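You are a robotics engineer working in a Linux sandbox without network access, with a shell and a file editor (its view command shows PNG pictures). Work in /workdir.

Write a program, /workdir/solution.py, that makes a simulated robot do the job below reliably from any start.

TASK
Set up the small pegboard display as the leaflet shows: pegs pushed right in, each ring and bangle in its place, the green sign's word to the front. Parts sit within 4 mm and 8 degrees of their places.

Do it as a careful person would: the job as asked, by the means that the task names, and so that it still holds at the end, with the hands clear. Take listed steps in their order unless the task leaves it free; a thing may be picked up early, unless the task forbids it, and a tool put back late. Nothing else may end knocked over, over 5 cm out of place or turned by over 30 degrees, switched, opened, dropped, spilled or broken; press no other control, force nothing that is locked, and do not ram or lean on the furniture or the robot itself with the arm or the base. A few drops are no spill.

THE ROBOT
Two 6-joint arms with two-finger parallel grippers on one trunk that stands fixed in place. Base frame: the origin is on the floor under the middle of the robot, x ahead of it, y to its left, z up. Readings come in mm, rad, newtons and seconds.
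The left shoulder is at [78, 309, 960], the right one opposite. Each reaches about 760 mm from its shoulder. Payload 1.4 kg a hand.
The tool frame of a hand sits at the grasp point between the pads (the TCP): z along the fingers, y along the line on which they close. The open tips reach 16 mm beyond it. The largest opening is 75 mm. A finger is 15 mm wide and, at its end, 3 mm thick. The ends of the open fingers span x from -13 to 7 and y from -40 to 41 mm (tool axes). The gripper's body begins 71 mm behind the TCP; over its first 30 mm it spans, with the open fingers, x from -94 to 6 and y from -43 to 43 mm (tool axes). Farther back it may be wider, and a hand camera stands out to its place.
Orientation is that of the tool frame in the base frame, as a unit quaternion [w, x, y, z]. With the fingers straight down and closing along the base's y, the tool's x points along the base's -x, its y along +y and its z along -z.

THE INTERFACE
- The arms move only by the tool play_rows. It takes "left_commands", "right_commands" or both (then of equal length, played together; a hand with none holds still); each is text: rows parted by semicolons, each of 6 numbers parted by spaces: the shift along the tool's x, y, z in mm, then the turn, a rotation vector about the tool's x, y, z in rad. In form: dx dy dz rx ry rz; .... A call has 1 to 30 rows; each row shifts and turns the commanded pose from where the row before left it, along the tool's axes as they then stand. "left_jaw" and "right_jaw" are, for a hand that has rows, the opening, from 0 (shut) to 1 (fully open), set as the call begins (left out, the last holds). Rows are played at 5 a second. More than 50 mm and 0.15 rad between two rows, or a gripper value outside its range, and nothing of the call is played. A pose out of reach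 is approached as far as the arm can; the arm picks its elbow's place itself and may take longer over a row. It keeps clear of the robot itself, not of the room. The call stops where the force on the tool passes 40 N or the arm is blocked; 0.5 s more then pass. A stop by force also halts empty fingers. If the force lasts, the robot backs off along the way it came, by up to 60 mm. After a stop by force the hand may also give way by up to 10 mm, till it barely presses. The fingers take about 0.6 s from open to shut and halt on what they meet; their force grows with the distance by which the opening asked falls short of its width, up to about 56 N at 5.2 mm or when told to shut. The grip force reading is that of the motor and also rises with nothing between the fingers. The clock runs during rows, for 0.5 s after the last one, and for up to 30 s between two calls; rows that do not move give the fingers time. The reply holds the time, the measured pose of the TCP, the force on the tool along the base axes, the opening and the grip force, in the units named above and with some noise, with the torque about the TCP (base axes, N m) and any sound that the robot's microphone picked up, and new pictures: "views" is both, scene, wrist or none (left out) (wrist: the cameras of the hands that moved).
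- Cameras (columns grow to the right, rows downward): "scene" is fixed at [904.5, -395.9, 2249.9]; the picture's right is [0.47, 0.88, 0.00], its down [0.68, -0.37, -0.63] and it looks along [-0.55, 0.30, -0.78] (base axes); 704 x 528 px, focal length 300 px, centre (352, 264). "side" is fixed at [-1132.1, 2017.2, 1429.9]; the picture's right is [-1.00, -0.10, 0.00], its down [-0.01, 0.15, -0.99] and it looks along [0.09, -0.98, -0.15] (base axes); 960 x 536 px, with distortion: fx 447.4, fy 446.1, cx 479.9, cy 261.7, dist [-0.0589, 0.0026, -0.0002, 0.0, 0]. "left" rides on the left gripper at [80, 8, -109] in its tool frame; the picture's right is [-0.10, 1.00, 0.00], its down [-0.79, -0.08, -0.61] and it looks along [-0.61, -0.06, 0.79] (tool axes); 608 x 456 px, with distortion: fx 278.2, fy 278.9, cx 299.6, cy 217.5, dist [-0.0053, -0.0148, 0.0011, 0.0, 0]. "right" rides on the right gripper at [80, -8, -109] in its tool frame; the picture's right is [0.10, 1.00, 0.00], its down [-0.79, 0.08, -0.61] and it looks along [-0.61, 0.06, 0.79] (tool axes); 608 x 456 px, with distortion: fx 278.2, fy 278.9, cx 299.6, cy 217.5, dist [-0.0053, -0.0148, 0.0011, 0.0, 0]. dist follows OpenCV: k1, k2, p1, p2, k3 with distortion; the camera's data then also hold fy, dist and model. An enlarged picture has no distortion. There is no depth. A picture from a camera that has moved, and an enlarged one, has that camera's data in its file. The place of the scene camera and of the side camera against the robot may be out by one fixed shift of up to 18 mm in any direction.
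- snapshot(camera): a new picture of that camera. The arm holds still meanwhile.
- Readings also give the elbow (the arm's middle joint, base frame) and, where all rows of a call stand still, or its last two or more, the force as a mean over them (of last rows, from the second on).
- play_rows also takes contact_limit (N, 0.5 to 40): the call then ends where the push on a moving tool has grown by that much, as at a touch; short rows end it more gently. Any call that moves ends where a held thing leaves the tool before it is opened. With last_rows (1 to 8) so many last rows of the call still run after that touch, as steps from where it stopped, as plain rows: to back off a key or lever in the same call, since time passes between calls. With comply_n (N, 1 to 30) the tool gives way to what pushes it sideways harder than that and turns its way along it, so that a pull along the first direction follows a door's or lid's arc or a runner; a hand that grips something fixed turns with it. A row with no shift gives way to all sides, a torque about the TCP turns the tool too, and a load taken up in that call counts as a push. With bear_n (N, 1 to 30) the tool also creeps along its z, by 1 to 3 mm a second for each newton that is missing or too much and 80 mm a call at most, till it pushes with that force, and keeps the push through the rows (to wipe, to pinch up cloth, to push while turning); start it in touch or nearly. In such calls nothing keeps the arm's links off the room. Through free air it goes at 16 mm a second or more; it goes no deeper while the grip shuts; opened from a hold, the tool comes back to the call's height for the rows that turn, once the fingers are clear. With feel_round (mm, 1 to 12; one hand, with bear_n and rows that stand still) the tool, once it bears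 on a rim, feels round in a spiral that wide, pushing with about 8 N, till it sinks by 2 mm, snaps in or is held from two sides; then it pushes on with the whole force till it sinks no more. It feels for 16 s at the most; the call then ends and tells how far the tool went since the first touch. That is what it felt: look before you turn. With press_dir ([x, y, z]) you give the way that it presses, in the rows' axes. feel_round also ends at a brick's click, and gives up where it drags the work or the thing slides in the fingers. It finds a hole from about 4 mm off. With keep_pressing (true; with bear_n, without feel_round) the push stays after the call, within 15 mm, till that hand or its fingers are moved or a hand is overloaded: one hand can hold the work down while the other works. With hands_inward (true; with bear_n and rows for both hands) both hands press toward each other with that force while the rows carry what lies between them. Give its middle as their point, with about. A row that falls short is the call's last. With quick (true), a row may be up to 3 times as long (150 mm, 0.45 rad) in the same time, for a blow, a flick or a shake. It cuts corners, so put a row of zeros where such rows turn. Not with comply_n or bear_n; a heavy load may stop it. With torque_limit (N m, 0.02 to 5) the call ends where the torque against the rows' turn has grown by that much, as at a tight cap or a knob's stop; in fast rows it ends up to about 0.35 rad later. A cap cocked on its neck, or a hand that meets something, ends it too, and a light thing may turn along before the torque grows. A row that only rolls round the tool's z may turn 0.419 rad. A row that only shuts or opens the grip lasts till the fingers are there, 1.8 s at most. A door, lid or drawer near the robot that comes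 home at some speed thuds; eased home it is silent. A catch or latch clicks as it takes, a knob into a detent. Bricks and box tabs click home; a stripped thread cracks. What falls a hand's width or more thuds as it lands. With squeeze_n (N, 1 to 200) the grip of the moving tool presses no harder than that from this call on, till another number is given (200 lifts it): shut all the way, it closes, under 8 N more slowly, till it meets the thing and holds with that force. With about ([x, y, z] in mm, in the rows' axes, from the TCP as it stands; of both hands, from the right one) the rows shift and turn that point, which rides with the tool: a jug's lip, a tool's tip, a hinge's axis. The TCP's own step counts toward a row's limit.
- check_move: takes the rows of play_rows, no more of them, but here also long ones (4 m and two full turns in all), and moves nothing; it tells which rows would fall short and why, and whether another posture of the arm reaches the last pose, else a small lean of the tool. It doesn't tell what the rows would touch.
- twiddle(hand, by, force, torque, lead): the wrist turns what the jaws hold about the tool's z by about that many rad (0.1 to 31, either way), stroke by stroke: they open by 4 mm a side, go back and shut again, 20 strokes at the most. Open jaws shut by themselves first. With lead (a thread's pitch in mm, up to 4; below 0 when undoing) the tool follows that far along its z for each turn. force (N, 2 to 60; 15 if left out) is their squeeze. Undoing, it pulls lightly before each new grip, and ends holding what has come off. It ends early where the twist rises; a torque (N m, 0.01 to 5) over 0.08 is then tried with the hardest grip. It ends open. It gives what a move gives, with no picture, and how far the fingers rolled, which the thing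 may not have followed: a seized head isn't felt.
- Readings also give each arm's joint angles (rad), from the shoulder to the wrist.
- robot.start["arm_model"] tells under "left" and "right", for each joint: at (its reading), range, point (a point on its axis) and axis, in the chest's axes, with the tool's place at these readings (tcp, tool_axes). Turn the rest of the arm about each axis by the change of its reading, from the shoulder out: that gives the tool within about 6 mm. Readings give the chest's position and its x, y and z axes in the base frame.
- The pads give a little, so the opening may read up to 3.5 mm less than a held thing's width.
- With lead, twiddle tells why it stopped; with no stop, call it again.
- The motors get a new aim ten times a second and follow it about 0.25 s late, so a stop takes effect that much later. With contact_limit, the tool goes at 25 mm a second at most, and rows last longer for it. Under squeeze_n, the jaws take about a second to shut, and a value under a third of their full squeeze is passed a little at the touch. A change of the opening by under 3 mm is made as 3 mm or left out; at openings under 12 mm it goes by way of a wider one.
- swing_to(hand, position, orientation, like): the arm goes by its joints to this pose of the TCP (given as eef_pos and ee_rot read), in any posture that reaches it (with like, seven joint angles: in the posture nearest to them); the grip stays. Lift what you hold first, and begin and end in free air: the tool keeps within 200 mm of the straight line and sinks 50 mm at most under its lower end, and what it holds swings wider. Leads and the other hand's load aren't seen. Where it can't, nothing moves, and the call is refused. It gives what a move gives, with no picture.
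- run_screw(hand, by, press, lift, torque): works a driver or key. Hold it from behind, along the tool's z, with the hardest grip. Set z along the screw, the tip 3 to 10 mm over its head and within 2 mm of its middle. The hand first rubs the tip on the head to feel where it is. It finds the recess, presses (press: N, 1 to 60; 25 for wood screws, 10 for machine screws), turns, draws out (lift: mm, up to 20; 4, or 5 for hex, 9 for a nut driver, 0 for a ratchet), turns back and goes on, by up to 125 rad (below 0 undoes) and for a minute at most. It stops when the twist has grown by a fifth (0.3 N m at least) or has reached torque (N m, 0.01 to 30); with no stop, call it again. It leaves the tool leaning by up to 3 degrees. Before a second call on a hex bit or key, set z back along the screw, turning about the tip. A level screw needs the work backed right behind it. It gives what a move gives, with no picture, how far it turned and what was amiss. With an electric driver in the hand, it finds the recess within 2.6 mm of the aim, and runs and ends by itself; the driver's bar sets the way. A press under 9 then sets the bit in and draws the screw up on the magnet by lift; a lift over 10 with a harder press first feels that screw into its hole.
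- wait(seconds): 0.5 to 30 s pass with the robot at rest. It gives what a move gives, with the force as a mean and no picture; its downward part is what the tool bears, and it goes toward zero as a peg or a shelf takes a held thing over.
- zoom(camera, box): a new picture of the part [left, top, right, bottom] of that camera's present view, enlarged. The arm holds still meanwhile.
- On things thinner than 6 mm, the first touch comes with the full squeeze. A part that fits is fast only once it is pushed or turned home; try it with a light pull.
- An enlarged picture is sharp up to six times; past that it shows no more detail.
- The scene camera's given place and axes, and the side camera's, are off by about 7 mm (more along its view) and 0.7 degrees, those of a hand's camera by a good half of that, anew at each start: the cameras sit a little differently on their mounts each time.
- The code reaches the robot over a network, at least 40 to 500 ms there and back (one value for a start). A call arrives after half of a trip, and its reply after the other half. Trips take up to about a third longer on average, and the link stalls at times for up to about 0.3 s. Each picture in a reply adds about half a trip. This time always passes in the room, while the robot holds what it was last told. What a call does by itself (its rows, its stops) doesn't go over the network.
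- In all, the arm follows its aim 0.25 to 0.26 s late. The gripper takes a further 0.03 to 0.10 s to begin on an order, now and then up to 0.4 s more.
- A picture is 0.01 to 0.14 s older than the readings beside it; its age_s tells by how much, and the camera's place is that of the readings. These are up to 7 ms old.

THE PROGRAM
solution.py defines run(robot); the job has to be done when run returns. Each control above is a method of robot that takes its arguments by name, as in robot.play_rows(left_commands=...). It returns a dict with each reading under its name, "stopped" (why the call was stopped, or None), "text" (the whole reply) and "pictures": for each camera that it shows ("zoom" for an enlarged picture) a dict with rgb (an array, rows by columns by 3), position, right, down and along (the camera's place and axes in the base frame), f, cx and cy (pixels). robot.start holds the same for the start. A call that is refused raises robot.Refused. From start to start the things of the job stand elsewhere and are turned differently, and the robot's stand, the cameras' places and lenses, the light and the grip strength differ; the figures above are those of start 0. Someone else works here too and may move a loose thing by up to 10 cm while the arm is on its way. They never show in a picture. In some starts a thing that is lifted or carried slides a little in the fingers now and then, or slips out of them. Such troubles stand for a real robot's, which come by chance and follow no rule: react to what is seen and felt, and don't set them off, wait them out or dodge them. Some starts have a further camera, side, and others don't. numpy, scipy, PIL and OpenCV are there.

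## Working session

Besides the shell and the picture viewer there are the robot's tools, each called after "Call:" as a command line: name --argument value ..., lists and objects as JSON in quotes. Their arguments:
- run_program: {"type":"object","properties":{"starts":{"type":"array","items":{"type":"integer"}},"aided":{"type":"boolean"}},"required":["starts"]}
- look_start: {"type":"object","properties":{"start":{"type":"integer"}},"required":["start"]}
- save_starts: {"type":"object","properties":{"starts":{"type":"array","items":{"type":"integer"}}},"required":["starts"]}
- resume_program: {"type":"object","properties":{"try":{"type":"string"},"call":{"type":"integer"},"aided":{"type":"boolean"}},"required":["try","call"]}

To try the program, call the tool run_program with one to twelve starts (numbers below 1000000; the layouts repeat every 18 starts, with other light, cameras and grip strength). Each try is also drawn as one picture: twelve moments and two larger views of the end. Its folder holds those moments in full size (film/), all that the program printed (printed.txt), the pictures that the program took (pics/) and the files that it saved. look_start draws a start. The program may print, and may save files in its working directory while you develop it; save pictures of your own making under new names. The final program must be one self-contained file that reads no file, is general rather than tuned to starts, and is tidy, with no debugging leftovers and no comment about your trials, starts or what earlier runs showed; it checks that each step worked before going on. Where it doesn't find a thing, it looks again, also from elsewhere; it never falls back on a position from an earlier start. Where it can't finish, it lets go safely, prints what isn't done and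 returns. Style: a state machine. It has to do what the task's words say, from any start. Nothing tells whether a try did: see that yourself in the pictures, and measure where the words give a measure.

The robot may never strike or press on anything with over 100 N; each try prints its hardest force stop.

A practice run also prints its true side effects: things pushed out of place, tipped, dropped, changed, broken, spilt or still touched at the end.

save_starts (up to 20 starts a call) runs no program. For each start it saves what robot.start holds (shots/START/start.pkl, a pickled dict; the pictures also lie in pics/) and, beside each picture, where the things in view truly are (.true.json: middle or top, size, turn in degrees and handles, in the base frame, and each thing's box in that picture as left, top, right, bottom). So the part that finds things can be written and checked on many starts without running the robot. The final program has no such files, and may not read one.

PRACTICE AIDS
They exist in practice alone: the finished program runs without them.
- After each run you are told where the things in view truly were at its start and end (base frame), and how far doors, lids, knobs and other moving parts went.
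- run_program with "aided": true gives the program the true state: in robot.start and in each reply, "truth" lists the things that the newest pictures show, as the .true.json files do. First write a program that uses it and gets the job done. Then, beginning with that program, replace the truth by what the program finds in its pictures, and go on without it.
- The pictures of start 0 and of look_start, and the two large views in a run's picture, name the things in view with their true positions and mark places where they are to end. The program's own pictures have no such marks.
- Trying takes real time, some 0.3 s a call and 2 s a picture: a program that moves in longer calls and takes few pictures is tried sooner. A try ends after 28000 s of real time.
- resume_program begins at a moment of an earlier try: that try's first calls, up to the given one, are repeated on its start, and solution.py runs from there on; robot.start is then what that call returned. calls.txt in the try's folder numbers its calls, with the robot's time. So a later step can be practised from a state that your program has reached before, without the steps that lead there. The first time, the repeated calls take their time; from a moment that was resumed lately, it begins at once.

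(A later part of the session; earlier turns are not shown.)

```bash
cd /workdir; mkdir -p tmp; cat > tmp/list.py <<'E'
import json,glob,pickle
for s in range(18):
    th={}
    d=pickle.load(open(f'shots/{s}/start.pkl','rb'))
    print('---',s,list(d['pictures']),d['left_eef_pos'],d['right_eef_pos'],d['chest position'],d['pictures']['scene']['position'], d['pictures']['scene']['f'], d['pictures']['scene']['rgb'].shape, d['pictures']['left']['f'], d['pictures']['left']['rgb'].shape)
    for f in glob.glob(f'shots/{s}/pics/*.true.json'):
        for t in json.load(open(f))['things']:
            th[(t['name'],tuple(t['centre']))]=t
    for k in sorted(th):
        t=th[k]
        print('  ',t['name'],t['centre'],t['size'],t['yaw'],t['tilt'],{a:b for a,b in t.items() if a not in('name','centre','size','yaw','tilt','box','foot_top_z')})
E
python3 tmp/list.py
```

```text
--- 0 ['scene', 'right', 'left', 'side'] [279.1, 432.9, 964.7] [239.3, -487.9, 965.9] [-0.1, 0.0, 960.1] [ 904.5 -395.9 2249.9] 299.8 (528, 704, 3) 278.2 (456, 608, 3)
   display foot [670.0, -21.0, 757.0] [300.0, 125.0, 34.0] -86.0 0 {}
   display peg [397.0, 30.0, 759.0] [18.0, 18.0, 78.0] -82.0 90 {}
   display peg [403.0, -7.0, 759.0] [18.0, 18.0, 78.0] -82.0 90 {}
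   display peg [408.0, -43.0, 759.0] [18.0, 18.0, 78.0] -82.0 90 {}
   display peg [413.0, -79.0, 759.0] [18.0, 18.0, 78.0] -82.0 90 {}
   display peg [418.0, -114.0, 759.0] [18.0, 18.0, 78.0] -82.0 90 {}
   display peg [423.0, -150.0, 759.0] [18.0, 18.0, 78.0] -82.0 90 {}
   resin bangle [391.0, -342.0, 748.0] [74.0, 74.0, 16.0] -113.0 0 {}
   resin bangle [410.0, -230.0, 748.0] [74.0, 74.0, 16.0] -90.0 0 {}
   resin bangle [495.0, -332.0, 748.0] [74.0, 74.0, 16.0] -93.0 0 {}
   ring cone [530.0, -71.0, 764.0] [28.0, 28.0, 48.0] 106.0 0 {}
   ring cone [677.0, -271.0, 764.0] [28.0, 28.0, 48.0] 8.0 0 {}
   ring shelf [494.0, 96.0, 748.0] [140.0, 50.0, 17.0] -1.0 0 {}
   small pegboard [653.0, 291.0, 865.0] [260.0, 18.0, 235.0] -4.0 0 {}
   wide band ring [546.0, -162.0, 744.0] [23.0, 23.0, 9.0] -110.0 0 {}
   wide band ring [608.0, -239.0, 744.0] [23.0, 23.0, 9.0] -110.0 0 {}
--- 1 ['scene', 'right', 'left', 'side'] [290.2, 170.4, 999.8] [270.8, -446.7, 964.1] [-0.0, 0.3, 960.0] [ 746.7 -444.3 2214.3] 307.8 (528, 704, 3) 278.2 (456, 608, 3)
   display foot [466.0, 83.0, 757.0] [300.0, 125.0, 34.0] -92.0 0 {}
   display peg [278.0, 168.0, 759.0] [18.0, 18.0, 78.0] -79.0 90 {}
   display peg [285.0, 130.0, 759.0] [18.0, 18.0, 78.0] -79.0 90 {}
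   display peg [292.0, 95.0, 759.0] [18.0, 18.0, 78.0] -79.0 90 {}
   display peg [299.0, 60.0, 759.0] [18.0, 18.0, 78.0] -79.0 90 {}
   display peg [307.0, 24.0, 759.0] [18.0, 18.0, 78.0] -79.0 90 {}
   display peg [314.0, -11.0, 759.0] [18.0, 18.0, 78.0] -79.0 90 {}
   resin bangle [245.0, -248.0, 748.0] [74.0, 74.0, 16.0] -88.0 0 {}
   resin bangle [261.0, -125.0, 748.0] [74.0, 74.0, 16.0] -88.0 0 {}
   resin bangle [354.0, -230.0, 748.0] [74.0, 74.0, 16.0] -84.0 0 {}
   ring cone [520.0, -166.0, 764.0] [28.0, 28.0, 48.0] -49.0 0 {}
   ring cone [571.0, -87.0, 764.0] [28.0, 28.0, 48.0] -59.0 0 {}
   ring shelf [289.0, 294.0, 748.0] [140.0, 50.0, 17.0] -79.0 0 {}
   small pegboard [473.0, 362.0, 865.0] [260.0, 18.0, 235.0] -4.0 0 {}
   wide band ring [435.0, -106.0, 744.0] [23.0, 23.0, 9.0] -69.0 0 {}
   wide band ring [492.0, -260.0, 744.0] [23.0, 23.0, 9.0] -86.0 0 {}
--- 2 ['scene', 'right', 'left', 'side'] [271.9, 45.0, 967.6] [361.1, -305.5, 967.3] [0.2, 0.0, 959.9] [ 486.7 1917.1 2192.5] 437.7 (528, 704, 3) 278.2 (456, 608, 3)
   display foot [519.0, -43.0, 757.0] [300.0, 125.0, 34.0] -78.0 0 {}
   display peg [234.0, -121.0, 759.0] [18.0, 18.0, 78.0] -101.0 90 {}
   display peg [241.0, -85.0, 759.0] [18.0, 18.0, 78.0] -101.0 90 {}
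   display peg [248.0, -50.0, 759.0] [18.0, 18.0, 78.0] -101.0 90 {}
   display peg [255.0, -15.0, 759.0] [18.0, 18.0, 78.0] -101.0 90 {}
   display peg [262.0, 21.0, 759.0] [18.0, 18.0, 78.0] -101.0 90 {}
   display peg [269.0, 58.0, 759.0] [18.0, 18.0, 78.0] -101.0 90 {}
   resin bangle [241.0, -340.0, 748.0] [74.0, 74.0, 16.0] -100.0 0 {}
   resin bangle [254.0, -224.0, 748.0] [74.0, 74.0, 16.0] 81.0 0 {}
   resin bangle [379.0, -351.0, 748.0] [74.0, 74.0, 16.0] -90.0 0 {}
   ring cone [363.0, -117.0, 764.0] [28.0, 28.0, 48.0] -91.0 0 {}
   ring cone [576.0, -241.0, 764.0] [28.0, 28.0, 48.0] -102.0 0 {}
   ring shelf [277.0, 146.0, 748.0] [140.0, 50.0, 17.0] -19.0 0 {}
   small pegboard [476.0, 272.0, 865.0] [260.0, 18.0, 235.0] -2.0 0 {}
   wide band ring [458.0, -340.0, 744.0] [23.0, 23.0, 9.0] -72.0 0 {}
   wide band ring [471.0, -266.0, 744.0] [23.0, 23.0, 9.0] -105.0 0 {}
--- 3 ['scene', 'right', 'left', 'side'] [318.7, 236.1, 995.3] [282.8, -433.5, 965.4] [-0.0, 0.1, 960.0] [ 622.1 -781.2 2134.7] 354.3 (528, 704, 3) 278.2 (456, 608, 3)
   display foot [584.0, 124.0, 757.0] [300.0, 125.0, 34.0] -89.0 0 {}
   display peg [390.0, 21.0, 759.0] [18.0, 18.0, 78.0] -104.0 90 {}
   display peg [398.0, 55.0, 759.0] [18.0, 18.0, 78.0] -104.0 90 {}
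   display peg [407.0, 90.0, 759.0] [18.0, 18.0, 78.0] -104.0 90 {}
   display peg [416.0, 125.0, 759.0] [18.0, 18.0, 78.0] -104.0 90 {}
   display peg [424.0, 160.0, 759.0] [18.0, 18.0, 78.0] -104.0 90 {}
   display peg [433.0, 198.0, 759.0] [18.0, 18.0, 78.0] -104.0 90 {}
   resin bangle [363.0, -186.0, 748.0] [74.0, 74.0, 16.0] -91.0 0 {}
   resin bangle [370.0, -80.0, 748.0] [74.0, 74.0, 16.0] -91.0 0 {}
   resin bangle [480.0, -200.0, 748.0] [74.0, 74.0, 16.0] -92.0 0 {}
   ring cone [650.0, -69.0, 764.0] [28.0, 28.0, 48.0] 97.0 0 {}
   ring cone [690.0, 24.0, 764.0] [28.0, 28.0, 48.0] -39.0 0 {}
   ring shelf [393.0, 280.0, 748.0] [140.0, 50.0, 17.0] -2.0 0 {}
   small pegboard [555.0, 430.0, 865.0] [260.0, 18.0, 235.0] -2.0 0 {}
   wide band ring [562.0, -120.0, 744.0] [23.0, 23.0, 9.0] -121.0 0 {}
   wide band ring [607.0, -119.0, 744.0] [23.0, 23.0, 9.0] -94.0 0 {}
--- 4 ['scene', 'right', 'left', 'side'] [268.1, 45.7, 1002.5] [319.1, -231.6, 966.8] [0.1, 0.0, 959.9] [ -183.  -1274.8  2065.5] 323.7 (528, 704, 3) 278.2 (456, 608, 3)
   display foot [600.0, -35.0, 757.0] [300.0, 125.0, 34.0] -83.0 0 {}
   display peg [377.0, 47.0, 759.0] [18.0, 18.0, 78.0] -88.0 90 {}
   display peg [378.0, 8.0, 759.0] [18.0, 18.0, 78.0] -88.0 90 {}
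   display peg [380.0, -28.0, 759.0] [18.0, 18.0, 78.0] -88.0 90 {}
   display peg [381.0, -64.0, 759.0] [18.0, 18.0, 78.0] -88.0 90 {}
   display peg [382.0, -100.0, 759.0] [18.0, 18.0, 78.0] -88.0 90 {}
   display peg [383.0, -135.0, 759.0] [18.0, 18.0, 78.0] -88.0 90 {}
   resin bangle [354.0, -234.0, 748.0] [74.0, 74.0, 16.0] 103.0 0 {}
   resin bangle [360.0, -340.0, 748.0] [74.0, 74.0, 16.0] -90.0 0 {}
   resin bangle [472.0, -347.0, 748.0] [74.0, 74.0, 16.0] -92.0 0 {}
   ring cone [481.0, -88.0, 764.0] [28.0, 28.0, 48.0] -9.0 0 {}
   ring cone [695.0, -366.0, 764.0] [28.0, 28.0, 48.0] -174.0 0 {}
   ring shelf [418.0, 152.0, 748.0] [140.0, 50.0, 17.0] 6.0 0 {}
   small pegboard [452.0, 271.0, 865.0] [260.0, 18.0, 235.0] -11.0 0 {}
   wide band ring [593.0, -298.0, 744.0] [23.0, 23.0, 9.0] -61.0 0 {}
   wide band ring [645.0, -292.0, 744.0] [23.0, 23.0, 9.0] 11.0 0 {}
--- 5 ['scene', 'right', 'left', 'side'] [317.0, 104.6, 967.2] [257.6, -472.8, 1024.9] [-0.0, 0.0, 959.9] [ 665.5 -712.9 2191.4] 325.7 (528, 704, 3) 278.2 (456, 608, 3)
   display foot [564.0, 16.0, 757.0] [300.0, 125.0, 34.0] -95.0 0 {}
   display peg [348.0, -67.0, 759.0] [18.0, 18.0, 78.0] -101.0 90 {}
   display peg [355.0, -32.0, 759.0] [18.0, 18.0, 78.0] -101.0 90 {}
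   display peg [361.0, 3.0, 759.0] [18.0, 18.0, 78.0] -101.0 90 {}
   display peg [368.0, 39.0, 759.0] [18.0, 18.0, 78.0] -101.0 90 {}
   display peg [374.0, 74.0, 759.0] [18.0, 18.0, 78.0] -101.0 90 {}
   display peg [381.0, 112.0, 759.0] [18.0, 18.0, 78.0] -101.0 90 {}
   resin bangle [335.0, -177.0, 748.0] [74.0, 74.0, 16.0] -89.0 0 {}
   resin bangle [378.0, -296.0, 748.0] [74.0, 74.0, 16.0] -94.0 0 {}
   resin bangle [479.0, -297.0, 748.0] [74.0, 74.0, 16.0] -85.0 0 {}
   ring cone [624.0, -293.0, 764.0] [28.0, 28.0, 48.0] -127.0 0 {}
   ring cone [679.0, -139.0, 764.0] [28.0, 28.0, 48.0] 17.0 0 {}
   ring shelf [397.0, 194.0, 748.0] [140.0, 50.0, 17.0] 1.0 0 {}
   small pegboard [491.0, 305.0, 865.0] [260.0, 18.0, 235.0] -10.0 0 {}
   wide band ring [528.0, -191.0, 744.0] [23.0, 23.0, 9.0] -154.0 0 {}
   wide band ring [609.0, -221.0, 744.0] [23.0, 23.0, 9.0] -103.0 0 {}
--- 6 ['scene', 'right', 'left', 'side'] [344.7, 192.4, 968.6] [267.6, -67.8, 968.0] [0.1, 0.1, 960.0] [ -683.7 -1156.6  2173.4] 318.6 (528, 704, 3) 278.2 (456, 608, 3)
   display foot [491.0, 55.0, 757.0] [300.0, 125.0, 34.0] -81.0 0 {}
   display peg [219.0, 183.0, 759.0] [18.0, 18.0, 78.0] -83.0 90 {}
   display peg [224.0, 145.0, 759.0] [18.0, 18.0, 78.0] -83.0 90 {}
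   display peg [228.0, 109.0, 759.0] [18.0, 18.0, 78.0] -83.0 90 {}
   display peg [232.0, 74.0, 759.0] [18.0, 18.0, 78.0] -83.0 90 {}
   display peg [236.0, 38.0, 759.0] [18.0, 18.0, 78.0] -83.0 90 {}
   display peg [240.0, 2.0, 759.0] [18.0, 18.0, 78.0] -83.0 90 {}
   resin bangle [197.0, -209.0, 748.0] [74.0, 74.0, 16.0] -94.0 0 {}
   resin bangle [209.0, -103.0, 748.0] [74.0, 74.0, 16.0] -79.0 0 {}
   resin bangle [333.0, -235.0, 748.0] [74.0, 74.0, 16.0] -84.0 0 {}
   ring cone [466.0, -158.0, 764.0] [28.0, 28.0, 48.0] -76.0 0 {}
   ring cone [543.0, -196.0, 764.0] [28.0, 28.0, 48.0] -69.0 0 {}
   ring shelf [233.0, 263.0, 748.0] [140.0, 50.0, 17.0] 5.0 0 {}
   small pegboard [424.0, 368.0, 865.0] [260.0, 18.0, 235.0] 3.0 0 {}
   wide band ring [359.0, -157.0, 744.0] [23.0, 23.0, 9.0] -113.0 0 {}
   wide band ring [427.0, -241.0, 744.0] [23.0, 23.0, 9.0] 135.0 0 {}
--- 7 ['scene', 'right', 'left', 'side'] [270.9, 27.4, 968.6] [339.0, -202.8, 967.6] [-0.1, 0.0, 959.9] [  557.4 -1201.4  2192. ] 453.1 (528, 704, 3) 278.2 (456, 608, 3)
   display foot [430.0, -25.0, 757.0] [300.0, 125.0, 34.0] -90.0 0 {}
   display peg [236.0, -96.0, 759.0] [18.0, 18.0, 78.0] -93.0 90 {}
   display peg [238.0, -60.0, 759.0] [18.0, 18.0, 78.0] -93.0 90 {}
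   display peg [240.0, -24.0, 759.0] [18.0, 18.0, 78.0] -93.0 90 {}
   display peg [242.0, 12.0, 759.0] [18.0, 18.0, 78.0] -93.0 90 {}
   display peg [244.0, 48.0, 759.0] [18.0, 18.0, 78.0] -93.0 90 {}
   display peg [246.0, 86.0, 759.0] [18.0, 18.0, 78.0] -93.0 90 {}
   resin bangle [183.0, -313.0, 748.0] [74.0, 74.0, 16.0] -89.0 0 {}
   resin bangle [193.0, -197.0, 748.0] [74.0, 74.0, 16.0] -100.0 0 {}
   resin bangle [309.0, -327.0, 748.0] [74.0, 74.0, 16.0] -89.0 0 {}
   ring cone [527.0, 10.0, 764.0] [28.0, 28.0, 48.0] 108.0 0 {}
   ring cone [555.0, -271.0, 764.0] [28.0, 28.0, 48.0] -88.0 0 {}
   ring shelf [282.0, 156.0, 748.0] [140.0, 50.0, 17.0] 180.0 0 {}
   small pegboard [458.0, 286.0, 865.0] [260.0, 18.0, 235.0] 4.0 0 {}
   wide band ring [396.0, -254.0, 744.0] [23.0, 23.0, 9.0] -59.0 0 {}
   wide band ring [428.0, -355.0, 744.0] [23.0, 23.0, 9.0] -54.0 0 {}
--- 8 ['scene', 'right', 'left', 'side'] [347.6, 189.7, 970.0] [307.7, -303.1, 970.1] [-0.2, 0.0, 960.0] [  28.5   16.5 1463.8] 300.2 (528, 704, 3) 278.2 (456, 608, 3)
   display foot [494.0, 85.0, 757.0] [300.0, 125.0, 34.0] -93.0 0 {}
   display peg [305.0, 160.0, 759.0] [18.0, 18.0, 78.0] -72.0 90 {}
   display peg [317.0, 124.0, 759.0] [18.0, 18.0, 78.0] -72.0 90 {}
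   display peg [329.0, 90.0, 759.0] [18.0, 18.0, 78.0] -72.0 90 {}
   display peg [340.0, 55.0, 759.0] [18.0, 18.0, 78.0] -72.0 90 {}
   display peg [351.0, 21.0, 759.0] [18.0, 18.0, 78.0] -72.0 90 {}
   display peg [363.0, -13.0, 759.0] [18.0, 18.0, 78.0] -72.0 90 {}
   resin bangle [243.0, -214.0, 748.0] [74.0, 74.0, 16.0] -97.0 0 {}
   resin bangle [264.0, -113.0, 748.0] [74.0, 74.0, 16.0] -82.0 0 {}
   resin bangle [360.0, -230.0, 748.0] [74.0, 74.0, 16.0] -83.0 0 {}
   ring cone [594.0, -12.0, 764.0] [28.0, 28.0, 48.0] -1.0 0 {}
   ring cone [610.0, 55.0, 764.0] [28.0, 28.0, 48.0] -52.0 0 {}
   ring shelf [312.0, 242.0, 748.0] [140.0, 50.0, 17.0] -12.0 0 {}
   small pegboard [355.0, 362.0, 866.0] [260.0, 18.0, 235.0] -5.0 5 {}
   wide band ring [482.0, -111.0, 744.0] [23.0, 23.0, 9.0] 74.0 0 {}
   wide band ring [570.0, -138.0, 744.0] [23.0, 23.0, 9.0] -96.0 0 {}
--- 9 ['scene', 'right', 'left', 'side'] [265.4, 61.0, 968.5] [298.2, -151.8, 968.2] [0.0, 0.0, 960.0] [ 799.3  963.2 2212.8] 372.2 (528, 704, 3) 278.2 (456, 608, 3)
   display foot [536.0, -16.0, 757.0] [300.0, 125.0, 34.0] -95.0 0 {}
   display peg [289.0, -121.0, 759.0] [18.0, 18.0, 78.0] -102.0 90 {}
   display peg [297.0, -86.0, 759.0] [18.0, 18.0, 78.0] -102.0 90 {}
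   display peg [304.0, -50.0, 759.0] [18.0, 18.0, 78.0] -102.0 90 {}
   display peg [312.0, -15.0, 759.0] [18.0, 18.0, 78.0] -102.0 90 {}
   display peg [320.0, 20.0, 759.0] [18.0, 18.0, 78.0] -102.0 90 {}
   display peg [328.0, 57.0, 759.0] [18.0, 18.0, 78.0] -102.0 90 {}
   resin bangle [296.0, -216.0, 748.0] [74.0, 74.0, 16.0] 108.0 0 {}
   resin bangle [298.0, -339.0, 748.0] [74.0, 74.0, 16.0] -94.0 0 {}
   resin bangle [404.0, -330.0, 748.0] [74.0, 74.0, 16.0] -89.0 0 {}
   ring cone [404.0, -136.0, 764.0] [28.0, 28.0, 48.0] 142.0 0 {}
   ring cone [649.0, -124.0, 764.0] [28.0, 28.0, 48.0] 108.0 0 {}
   ring shelf [344.0, 154.0, 748.0] [140.0, 50.0, 17.0] -24.0 0 {}
   small pegboard [534.0, 299.0, 865.0] [260.0, 18.0, 235.0] 5.0 0 {}
   wide band ring [494.0, -295.0, 744.0] [23.0, 23.0, 9.0] -83.0 0 {}
   wide band ring [622.0, -236.0, 744.0] [23.0, 23.0, 9.0] -66.0 0 {}
--- 10 ['scene', 'right', 'left', 'side'] [278.8, 434.5, 990.6] [240.2, -488.4, 966.4] [-0.1, 0.1, 960.0] [  757.5 -1203.   1485.2] 392.0 (528, 704, 3) 278.2 (456, 608, 3)
   display foot [660.0, -60.0, 757.0] [300.0, 125.0, 34.0] 95.0 0 {}
   display peg [410.0, -70.0, 759.0] [18.0, 18.0, 78.0] -127.0 90 {}
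   display peg [431.0, -42.0, 759.0] [18.0, 18.0, 78.0] -127.0 90 {}
   display peg [453.0, -13.0, 759.0] [18.0, 18.0, 78.0] -127.0 90 {}
   display peg [474.0, 16.0, 759.0] [18.0, 18.0, 78.0] -127.0 90 {}
   display peg [496.0, 45.0, 759.0] [18.0, 18.0, 78.0] -127.0 90 {}
   display peg [519.0, 76.0, 759.0] [18.0, 18.0, 78.0] -127.0 90 {}
   resin bangle [410.0, -238.0, 748.0] [74.0, 74.0, 16.0] -109.0 0 {}
   resin bangle [419.0, -344.0, 748.0] [74.0, 74.0, 16.0] -85.0 0 {}
   resin bangle [528.0, -333.0, 748.0] [74.0, 74.0, 16.0] -94.0 0 {}
   ring cone [478.0, -143.0, 764.0] [28.0, 28.0, 48.0] -27.0 0 {}
   ring cone [765.0, -251.0, 764.0] [28.0, 28.0, 48.0] 91.0 0 {}
   ring shelf [440.0, 164.0, 748.0] [140.0, 50.0, 17.0] -3.0 0 {}
   small pegboard [541.0, 263.0, 865.0] [260.0, 18.0, 235.0] -12.0 0 {}
   wide band ring [545.0, -156.0, 744.0] [23.0, 23.0, 9.0] -100.0 0 {}
   wide band ring [711.0, -288.0, 744.0] [23.0, 23.0, 9.0] 58.0 0 {}
--- 11 ['scene', 'right', 'left', 'side'] [308.8, 133.8, 967.6] [309.7, -300.9, 967.0] [-0.1, -0.1, 960.1] [  28.8   -2.8 1462.7] 315.9 (528, 704, 3) 278.2 (456, 608, 3)
   display foot [450.0, 3.0, 757.0] [300.0, 125.0, 34.0] -82.0 0 {}
   display peg [274.0, 115.0, 759.0] [18.0, 18.0, 78.0] -80.0 90 {}
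   display peg [281.0, 77.0, 759.0] [18.0, 18.0, 78.0] -80.0 90 {}
   display peg [287.0, 42.0, 759.0] [18.0, 18.0, 78.0] -80.0 90 {}
   display peg [293.0, 6.0, 759.0] [18.0, 18.0, 78.0] -80.0 90 {}
   display peg [299.0, -29.0, 759.0] [18.0, 18.0, 78.0] -80.0 90 {}
   display peg [305.0, -65.0, 759.0] [18.0, 18.0, 78.0] -80.0 90 {}
   resin bangle [209.0, -289.0, 748.0] [74.0, 74.0, 16.0] -86.0 0 {}
   resin bangle [210.0, -152.0, 748.0] [74.0, 74.0, 16.0] -103.0 0 {}
   resin bangle [321.0, -277.0, 748.0] [74.0, 74.0, 16.0] -101.0 0 {}
   ring cone [440.0, -259.0, 764.0] [28.0, 28.0, 48.0] -94.0 0 {}
   ring cone [557.0, -225.0, 764.0] [28.0, 28.0, 48.0] -105.0 0 {}
   ring shelf [329.0, 209.0, 748.0] [140.0, 50.0, 17.0] 176.0 0 {}
   small pegboard [411.0, 299.0, 865.0] [260.0, 18.0, 235.0] -1.0 0 {}
   wide band ring [421.0, -189.0, 744.0] [23.0, 23.0, 9.0] -80.0 0 {}
   wide band ring [506.0, -228.0, 744.0] [23.0, 23.0, 9.0] -66.0 0 {}
--- 12 ['scene', 'right', 'left', 'side'] [352.0, 181.9, 968.6] [308.6, -129.2, 968.4] [-0.0, -0.1, 960.2] [ -572.4 -1324.7  1993.1] 314.3 (528, 704, 3) 278.2 (456, 608, 3)
   display foot [670.0, 26.0, 757.0] [300.0, 125.0, 34.0] 89.0 0 {}
   display peg [347.0, 87.0, 759.0] [18.0, 18.0, 78.0] -84.0 90 {}
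   display peg [351.0, 49.0, 759.0] [18.0, 18.0, 78.0] -84.0 90 {}
   display peg [355.0, 14.0, 759.0] [18.0, 18.0, 78.0] -84.0 90 {}
   display peg [358.0, -22.0, 759.0] [18.0, 18.0, 78.0] -84.0 90 {}
   display peg [362.0, -58.0, 759.0] [18.0, 18.0, 78.0] -84.0 90 {}
   display peg [365.0, -94.0, 759.0] [18.0, 18.0, 78.0] -84.0 90 {}
   resin bangle [346.0, -184.0, 748.0] [74.0, 74.0, 16.0] -96.0 0 {}
   resin bangle [350.0, -294.0, 748.0] [74.0, 74.0, 16.0] -86.0 0 {}
   resin bangle [465.0, -290.0, 748.0] [74.0, 74.0, 16.0] -90.0 0 {}
   ring cone [507.0, 18.0, 764.0] [28.0, 28.0, 48.0] 157.0 0 {}
   ring cone [567.0, -84.0, 764.0] [28.0, 28.0, 48.0] -142.0 0 {}
   ring shelf [325.0, 212.0, 748.0] [140.0, 50.0, 17.0] -88.0 0 {}
   small pegboard [516.0, 324.0, 865.0] [260.0, 18.0, 235.0] -8.0 0 {}
   wide band ring [575.0, -160.0, 744.0] [23.0, 23.0, 9.0] -100.0 0 {}
   wide band ring [664.0, -198.0, 744.0] [23.0, 23.0, 9.0] -122.0 0 {}
--- 13 ['scene', 'right', 'left', 'side'] [302.4, 142.1, 1020.8] [270.4, -456.1, 965.2] [-0.0, 0.0, 960.0] [  739.5 -1079.7  1567.5] 419.7 (528, 704, 3) 278.2 (456, 608, 3)
   display foot [545.0, 76.0, 757.0] [300.0, 125.0, 34.0] -90.0 0 {}
   display peg [341.0, 158.0, 759.0] [18.0, 18.0, 78.0] -88.0 90 {}
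   display peg [342.0, 120.0, 759.0] [18.0, 18.0, 78.0] -88.0 90 {}
   display peg [343.0, 84.0, 759.0] [18.0, 18.0, 78.0] -88.0 90 {}
   display peg [344.0, 48.0, 759.0] [18.0, 18.0, 78.0] -88.0 90 {}
   display peg [345.0, 12.0, 759.0] [18.0, 18.0, 78.0] -88.0 90 {}
   display peg [347.0, -24.0, 759.0] [18.0, 18.0, 78.0] -88.0 90 {}
   resin bangle [344.0, -248.0, 748.0] [74.0, 74.0, 16.0] -87.0 0 {}
   resin bangle [348.0, -147.0, 748.0] [74.0, 74.0, 16.0] -90.0 0 {}
   resin bangle [466.0, -233.0, 748.0] [74.0, 74.0, 16.0] -92.0 0 {}
   ring cone [643.0, -183.0, 764.0] [28.0, 28.0, 48.0] -177.0 0 {}
   ring cone [648.0, 47.0, 764.0] [28.0, 28.0, 48.0] -37.0 0 {}
   ring shelf [388.0, 248.0, 748.0] [140.0, 50.0, 17.0] 15.0 0 {}
   small pegboard [480.0, 362.0, 865.0] [260.0, 18.0, 235.0] 0.0 0 {}
   wide band ring [639.0, -243.0, 744.0] [23.0, 23.0, 9.0] -92.0 0 {}
   wide band ring [639.0, -95.0, 744.0] [23.0, 23.0, 9.0] -88.0 0 {}
--- 14 ['scene', 'right', 'left', 'side'] [347.2, 186.1, 967.5] [259.5, -81.0, 1018.6] [-0.0, 0.2, 960.1] [ 652.5 -506.4 2198.4] 291.4 (528, 704, 3) 278.2 (456, 608, 3)
   display foot [528.0, 126.0, 757.0] [300.0, 125.0, 34.0] -93.0 0 {}
   display peg [319.0, 19.0, 759.0] [18.0, 18.0, 78.0] -99.0 90 {}
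   display peg [324.0, 55.0, 759.0] [18.0, 18.0, 78.0] -99.0 90 {}
   display peg [329.0, 91.0, 759.0] [18.0, 18.0, 78.0] -99.0 90 {}
   display peg [335.0, 126.0, 759.0] [18.0, 18.0, 78.0] -98.0 90 {}
   display peg [340.0, 162.0, 759.0] [18.0, 18.0, 78.0] -98.0 90 {}
   display peg [346.0, 200.0, 759.0] [18.0, 18.0, 78.0] -99.0 90 {}
   resin bangle [295.0, -198.0, 748.0] [74.0, 74.0, 16.0] 105.0 0 {}
   resin bangle [312.0, -89.0, 748.0] [74.0, 74.0, 16.0] -77.0 0 {}
   resin bangle [415.0, -190.0, 748.0] [74.0, 74.0, 16.0] -90.0 0 {}
   ring cone [406.0, 16.0, 764.0] [28.0, 28.0, 48.0] -32.0 0 {}
   ring cone [661.0, 150.0, 764.0] [28.0, 28.0, 48.0] -120.0 0 {}
   ring shelf [318.0, 287.0, 748.0] [140.0, 50.0, 17.0] 3.0 0 {}
   small pegboard [484.0, 414.0, 865.0] [260.0, 18.0, 235.0] -18.0 0 {}
   wide band ring [502.0, -98.0, 744.0] [23.0, 23.0, 9.0] 166.0 0 {}
   wide band ring [595.0, -137.0, 744.0] [23.0, 23.0, 9.0] -63.0 0 {}
--- 15 ['scene', 'right', 'left', 'side'] [263.5, 72.9, 1013.2] [349.3, -189.9, 968.3] [-0.1, -0.0, 960.1] [ 748.2 -839.9 1628.2] 377.4 (528, 704, 3) 278.2 (456, 608, 3)
   display foot [552.0, -13.0, 757.0] [300.0, 125.0, 34.0] -86.0 0 {}
   display peg [286.0, -79.0, 759.0] [18.0, 18.0, 78.0] -106.0 90 {}
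   display peg [296.0, -44.0, 759.0] [18.0, 18.0, 78.0] -106.0 90 {}
   display peg [305.0, -10.0, 759.0] [18.0, 18.0, 78.0] -106.0 90 {}
   display peg [315.0, 25.0, 759.0] [18.0, 18.0, 78.0] -106.0 90 {}
   display peg [325.0, 60.0, 759.0] [18.0, 18.0, 78.0] -106.0 90 {}
   display peg [335.0, 97.0, 759.0] [18.0, 18.0, 78.0] -106.0 90 {}
   resin bangle [246.0, -168.0, 748.0] [74.0, 74.0, 16.0] -85.0 0 {}
   resin bangle [248.0, -290.0, 748.0] [74.0, 74.0, 16.0] -86.0 0 {}
   resin bangle [369.0, -282.0, 748.0] [74.0, 74.0, 16.0] -77.0 0 {}
   ring cone [429.0, 93.0, 764.0] [28.0, 28.0, 48.0] -33.0 0 {}
   ring cone [514.0, -235.0, 764.0] [28.0, 28.0, 48.0] -78.0 0 {}
   ring shelf [273.0, 216.0, 748.0] [140.0, 50.0, 17.0] -5.0 0 {}
   small pegboard [453.0, 301.0, 865.0] [260.0, 18.0, 235.0] 5.0 0 {}
   wide band ring [456.0, -198.0, 744.0] [23.0, 23.0, 9.0] -88.0 0 {}
   wide band ring [519.0, -312.0, 744.0] [23.0, 23.0, 9.0] -146.0 0 {}
--- 16 ['scene', 'right', 'left', 'side'] [341.2, 203.6, 967.7] [317.1, -109.2, 968.4] [0.0, -0.1, 960.0] [ 843.1 -799.9 1515.9] 419.1 (528, 704, 3) 278.2 (456, 608, 3)
   display foot [652.0, 99.0, 757.0] [300.0, 125.0, 34.0] -95.0 0 {}
   display peg [350.0, 42.0, 759.0] [18.0, 18.0, 78.0] -116.0 90 {}
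   display peg [366.0, 74.0, 759.0] [18.0, 18.0, 78.0] -116.0 90 {}
   display peg [382.0, 106.0, 759.0] [18.0, 18.0, 78.0] -116.0 90 {}
   display peg [398.0, 138.0, 759.0] [18.0, 18.0, 78.0] -116.0 90 {}
   display peg [414.0, 171.0, 759.0] [18.0, 18.0, 78.0] -116.0 90 {}
   display peg [431.0, 205.0, 759.0] [18.0, 18.0, 78.0] -116.0 90 {}
   resin bangle [356.0, -77.0, 748.0] [74.0, 74.0, 16.0] -70.0 0 {}
   resin bangle [368.0, -195.0, 748.0] [74.0, 74.0, 16.0] -97.0 0 {}
   resin bangle [462.0, -171.0, 748.0] [74.0, 74.0, 16.0] -90.0 0 {}
   ring cone [538.0, 141.0, 764.0] [28.0, 28.0, 48.0] 85.0 0 {}
   ring cone [679.0, -101.0, 764.0] [28.0, 28.0, 48.0] -72.0 0 {}
   ring shelf [455.0, 299.0, 748.0] [140.0, 50.0, 17.0] 2.0 0 {}
   small pegboard [476.0, 404.0, 865.0] [260.0, 18.0, 235.0] -8.0 0 {}
   wide band ring [591.0, -129.0, 744.0] [23.0, 23.0, 9.0] -6.0 0 {}
   wide band ring [617.0, -209.0, 744.0] [23.0, 23.0, 9.0] -73.0 0 {}
--- 17 ['scene', 'right', 'left', 'side'] [271.9, 39.3, 969.1] [350.6, -284.6, 968.0] [-0.1, -0.1, 960.1] [ -374.7 -1352.9  2119.1] 322.4 (528, 704, 3) 278.2 (456, 608, 3)
   display foot [674.0, -109.0, 757.0] [300.0, 125.0, 34.0] -72.0 0 {}
   display peg [399.0, -182.0, 759.0] [18.0, 18.0, 78.0] -105.0 90 {}
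   display peg [408.0, -147.0, 759.0] [18.0, 18.0, 78.0] -105.0 90 {}
   display peg [418.0, -112.0, 759.0] [18.0, 18.0, 78.0] -105.0 90 {}
   display peg [427.0, -77.0, 759.0] [18.0, 18.0, 78.0] -105.0 90 {}
   display peg [436.0, -42.0, 759.0] [18.0, 18.0, 78.0] -105.0 90 {}
   display peg [445.0, -5.0, 759.0] [18.0, 18.0, 78.0] -105.0 90 {}
   resin bangle [402.0, -394.0, 748.0] [74.0, 74.0, 16.0] -87.0 0 {}
   resin bangle [411.0, -272.0, 748.0] [74.0, 74.0, 16.0] -71.0 0 {}
   resin bangle [522.0, -394.0, 748.0] [74.0, 74.0, 16.0] -97.0 0 {}
   ring cone [513.0, -134.0, 764.0] [28.0, 28.0, 48.0] -80.0 0 {}
   ring cone [744.0, -327.0, 764.0] [28.0, 28.0, 48.0] 175.0 0 {}
   ring shelf [424.0, 141.0, 748.0] [140.0, 50.0, 17.0] 9.0 0 {}
   small pegboard [643.0, 222.0, 865.0] [260.0, 18.0, 235.0] -9.0 0 {}
   wide band ring [654.0, -309.0, 744.0] [23.0, 23.0, 9.0] -120.0 0 {}
   wide band ring [699.0, -384.0, 744.0] [23.0, 23.0, 9.0] -150.0 0 {}
```

```bash
cd /workdir; cat > tmp/mont.py <<'E'
import sys,cv2,numpy as np
def mont(files,out,cols=3,scale=1.0):
    ims=[cv2.imread(f) for f in files]
    h=max(i.shape[0] for i in ims); w=max(i.shape[1] for i in ims)
    rows=(len(ims)+cols-1)//cols
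    M=np.zeros((rows*h,cols*w,3),np.uint8)
    for k,i in enumerate(ims):
        i=i.copy()
        cv2.putText(i,files[k][-28:],(4,14),0,0.45,(0,255,255),1)
        M[k//cols*h:k//cols*h+i.shape[0],k%cols*w:k%cols*w+i.shape[1]]=i
    if scale!=1: M=cv2.resize(M,None,fx=scale,fy=scale,interpolation=cv2.INTER_AREA if scale<1 else cv2.INTER_CUBIC)
    cv2.imwrite(out,M)
if __name__=='__main__':
    mont(sys.argv[4:],sys.argv[1],int(sys.argv[2]),float(sys.argv[3]))
E
python3 tmp/mont.py tmp/m.png 3 0.9 $(for s in 1 2 3 4 5 6 7 8 9; do echo shots/$s/pics/000_scene.png; done)
cat > solution.py <<'E'
import numpy as np
from PIL import Image
def run(robot):
    for i,b in enumerate([[350,410,470,510],[290,320,410,410],[370,310,490,400],[340,350,460,440]]):
        r=robot.zoom(camera='scene',box=b)
        print(r['text'], r['pictures']['zoom']['rgb'].shape, {k:v for k,v in r['pictures']['zoom'].items() if k!='rgb'})
    r=robot.zoom(camera='side',box=[80,260,260,380])
    print([m for m in dir(robot)])
E
```

```text
(no output)
```

View /workdir/tmp/m.png

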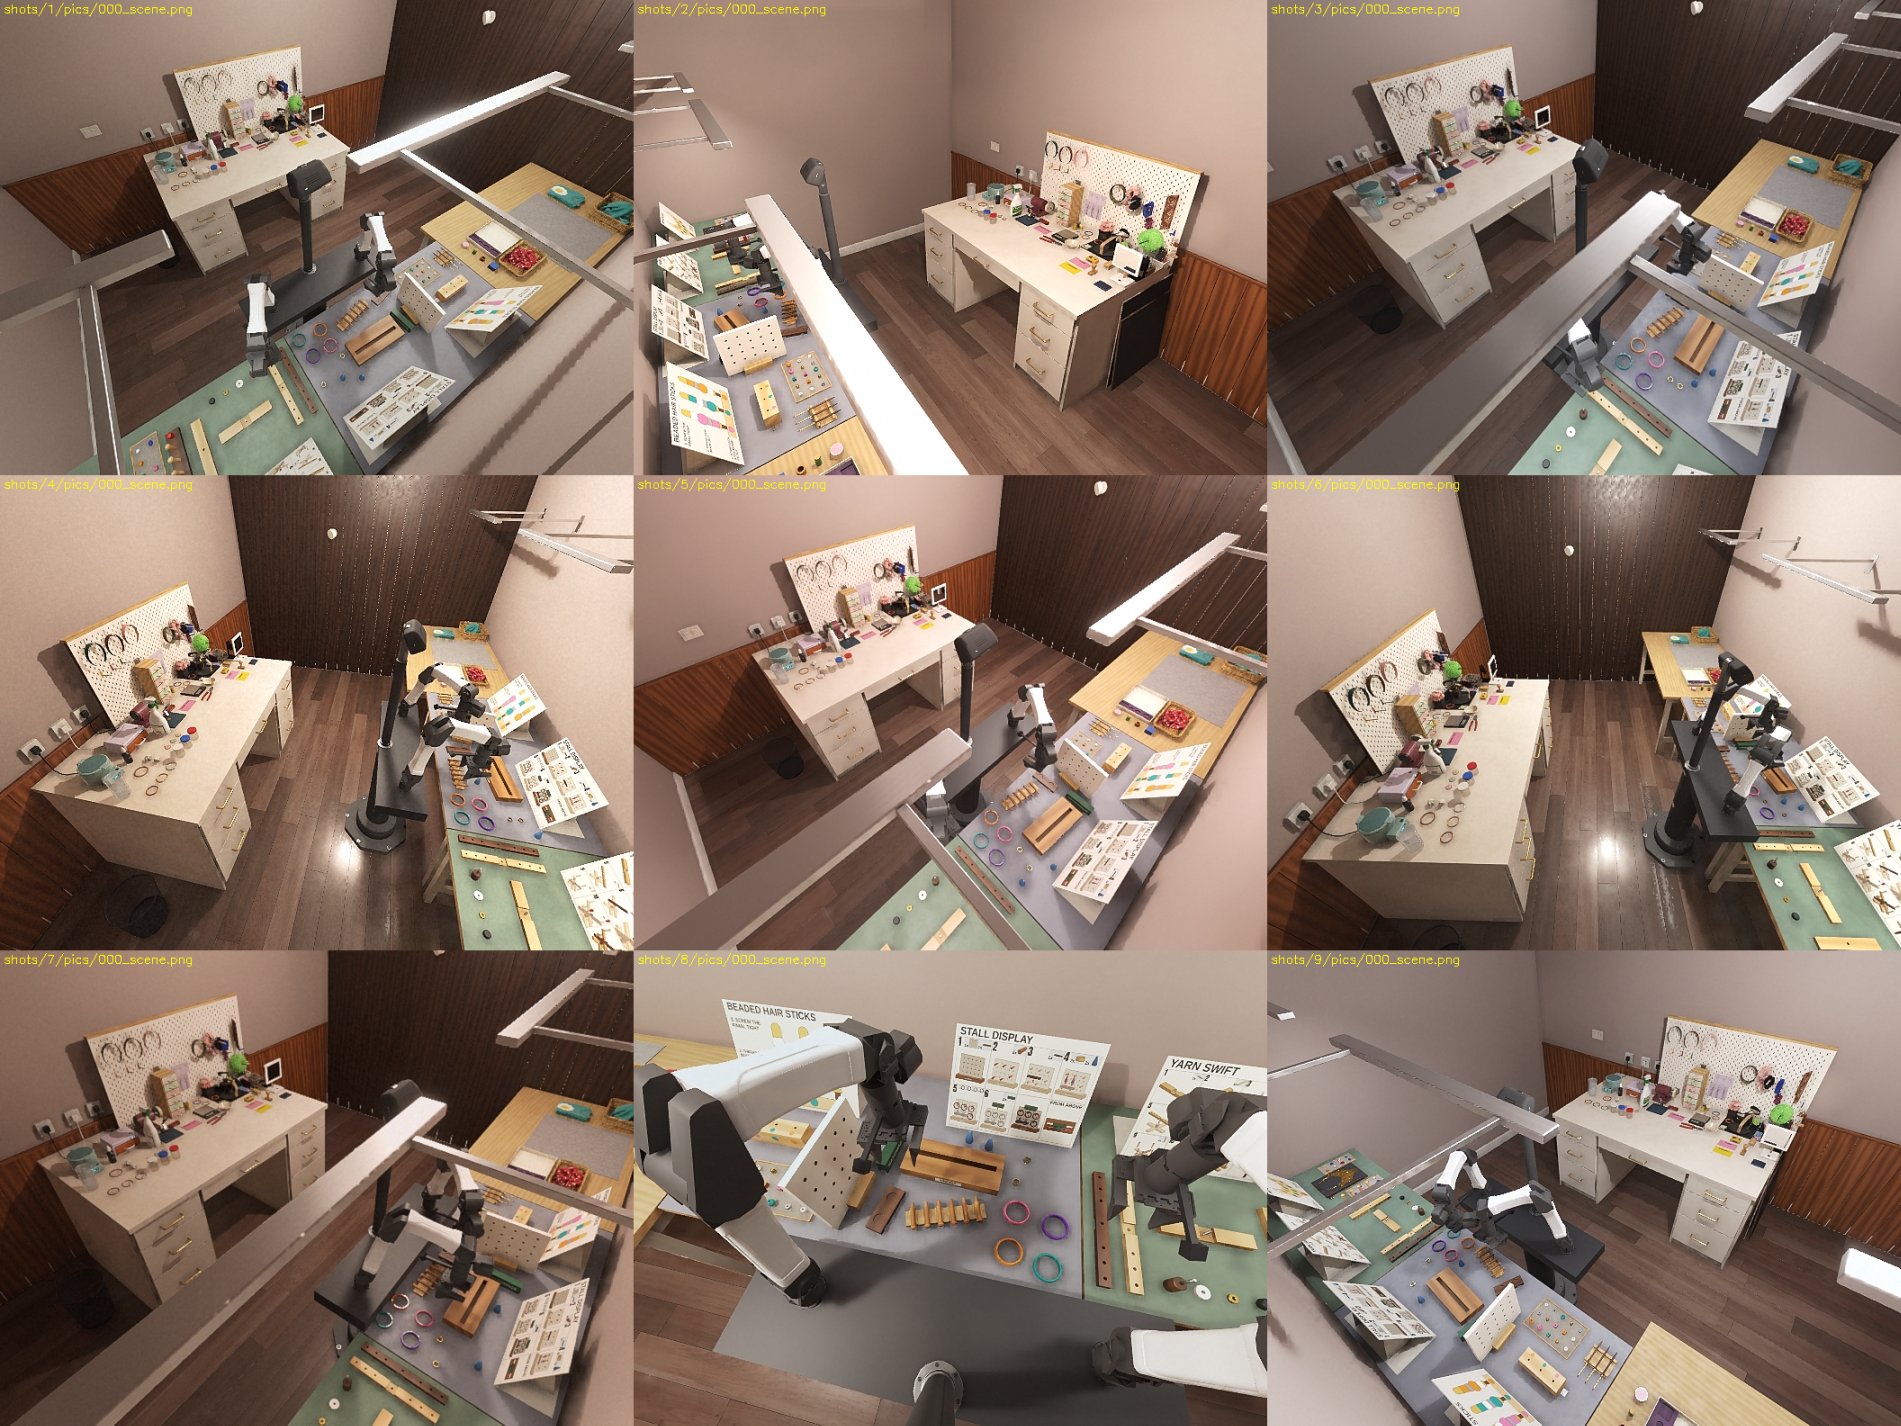

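Call:
run_program --starts '[0]' --aided true

```text
start 0: the program ran to its end; ended at 2 s after 5 calls; force stops 0; side effects: none; picture: runs/002_start0/film.png
truly, at the start (base frame, mm): display foot middle [670.0, -21.0, 757.0], turned -86.0 degrees; small pegboard middle [653.0, 291.0, 865.0], turned -4.0 degrees; display peg middle [397.0, 30.0, 759.0], turned -82.0 degrees; display peg middle [403.0, -7.0, 759.0], turned -82.0 degrees; display peg middle [408.0, -43.0, 759.0], turned -82.0 degrees; display peg middle [413.0, -79.0, 759.0], turned -82.0 degrees; display peg middle [418.0, -114.0, 759.0], turned -82.0 degrees; display peg middle [423.0, -150.0, 759.0], turned -82.0 degrees; ring shelf middle [494.0, 96.0, 748.0], turned -1.0 degrees; ring cone middle [677.0, -271.0, 764.0], turned 8.0 degrees; wide band ring middle [546.0, -162.0, 744.0], turned -110.0 degrees; ring cone middle [530.0, -71.0, 764.0], turned 106.0 degrees; wide band ring middle [608.0, -239.0, 744.0], turned -110.0 degrees; resin bangle middle [495.0, -332.0, 748.0], turned -93.0 degrees; resin bangle middle [410.0, -230.0, 748.0], turned -90.0 degrees; resin bangle middle [391.0, -342.0, 748.0], turned -113.0 degrees
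truly, at the end (base frame, mm): display foot middle [670.0, -21.0, 757.0], turned -86.0 degrees; small pegboard middle [653.0, 291.0, 865.0], turned -4.0 degrees; display peg middle [397.0, 30.0, 759.0], turned -82.0 degrees; display peg middle [403.0, -7.0, 759.0], turned -82.0 degrees; display peg middle [408.0, -43.0, 759.0], turned -82.0 degrees; display peg middle [413.0, -79.0, 759.0], turned -82.0 degrees; display peg middle [418.0, -114.0, 759.0], turned -82.0 degrees; display peg middle [423.0, -150.0, 759.0], turned -82.0 degrees; ring shelf middle [494.0, 96.0, 748.0], turned -1.0 degrees; ring cone middle [677.0, -271.0, 764.0], turned 8.0 degrees; wide band ring middle [546.0, -162.0, 744.0], turned -110.0 degrees; ring cone middle [530.0, -71.0, 764.0], turned 106.0 degrees; wide band ring middle [608.0, -239.0, 744.0], turned -110.0 degrees; resin bangle middle [495.0, -332.0, 748.0], turned -93.0 degrees; resin bangle middle [410.0, -230.0, 748.0], turned -90.0 degrees; resin bangle middle [391.0, -342.0, 748.0], turned -113.0 degrees
5.28 times; it has an f, cx and cy of its own (528, 704, 3) {'position': array([ 904.5, -395.9, 2249.9]), 'right': array([0.475, 0.88 , 0.   ]), 'down': array([ 0.6835, -0.369 , -0.6298]), 'along': array([-0.5542,  0.2992, -0.7768]), 'f': 1582.8, 'cx': 45.8, 'cy': -770.9, 'age_s': 0.087}
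5.87 times; it has an f, cx and cy of its own (528, 704, 3) {'position': array([ 904.5, -395.9, 2249.9]), 'right': array([0.475, 0.88 , 0.   ]), 'down': array([ 0.6835, -0.369 , -0.6298]), 'along': array([-0.5542,  0.2992, -0.7768]), 'f': 1758.7, 'cx': 363.7, 'cy': -328.5, 'age_s': 0.088}
5.87 times; it has an f, cx and cy of its own (528, 704, 3) {'position': array([ 904.5, -395.9, 2249.9]), 'right': array([0.475, 0.88 , 0.   ]), 'down': array([ 0.6835, -0.369 , -0.6298]), 'along': array([-0.5542,  0.2992, -0.7768]), 'f': 1758.7, 'cx': -105.6, 'cy': -269.9, 'age_s': 0.09}
5.87 times; it has an f, cx and cy of its own (528, 704, 3) {'position': array([ 904.5, -395.9, 2249.9]), 'right': array([0.475, 0.88 , 0.   ]), 'down': array([ 0.6835, -0.369 , -0.6298]), 'along': array([-0.5542,  0.2992, -0.7768]), 'f': 1758.7, 'cx': 70.4, 'cy': -504.5, 'age_s': 0.082}
['Refused', '__class__', '__delattr__', '__dict__', '__dir__', '__doc__', '__eq__', '__firstlineno__', '__format__', '__ge__', '__getattr__', '__getattribute__', '__getstate__', '__gt__', '__hash__', '__init__', '__init_subclass__', '__le__', '__lt__', '__module__', '__ne__', '__new__', '__reduce__', '__reduce_ex__', '__repr__', '__setattr__', '__sizeof__', '__static_attributes__', '__str__', '__subclasshook__', '__weakref__', '_answer', '_n', 'start']
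```

```bash
cd /workdir; ls runs/* runs/002_start0/*; python3 tmp/mont.py tmp/m.png 3 0.9 $(for s in 10 11 12 13 14 15 16 17 0; do echo shots/$s/pics/000_scene.png; done)
cat > solution.py <<'E'
import numpy as np
from PIL import Image
def run(robot):
    for i,b in enumerate([[340,70,540,220],[345,75,445,150],[430,85,530,160],[340,140,440,215],[420,145,520,220],[240,200,440,350],[380,180,540,300],[150,140,330,300]]):
        r=robot.zoom(camera='scene',box=b)
E
```

```text
runs/002_start0/calls.txt
runs/002_start0/film.png
runs/002_start0/printed.txt
runs/002_start0/solution.py

runs/002_start0:
calls.txt
film
film.png
pics
printed.txt
solution.py

runs/002_start0/film:
00_0s.png
01_0s.png
02_0s.png
03_0s.png
04_0s.png
05_0s.png
06_2s.png
07_2s.png
08_2s.png
09_2s.png
10_2s.png
11_2s.png

runs/002_start0/pics:
000_left.json
000_left.png
000_right.json
000_right.png
000_scene.json
000_scene.png
000_side.json
000_side.png
001_zoom.json
001_zoom.png
002_zoom.json
002_zoom.png
003_zoom.json
003_zoom.png
004_zoom.json
004_zoom.png
005_zoom.json
005_zoom.png
```

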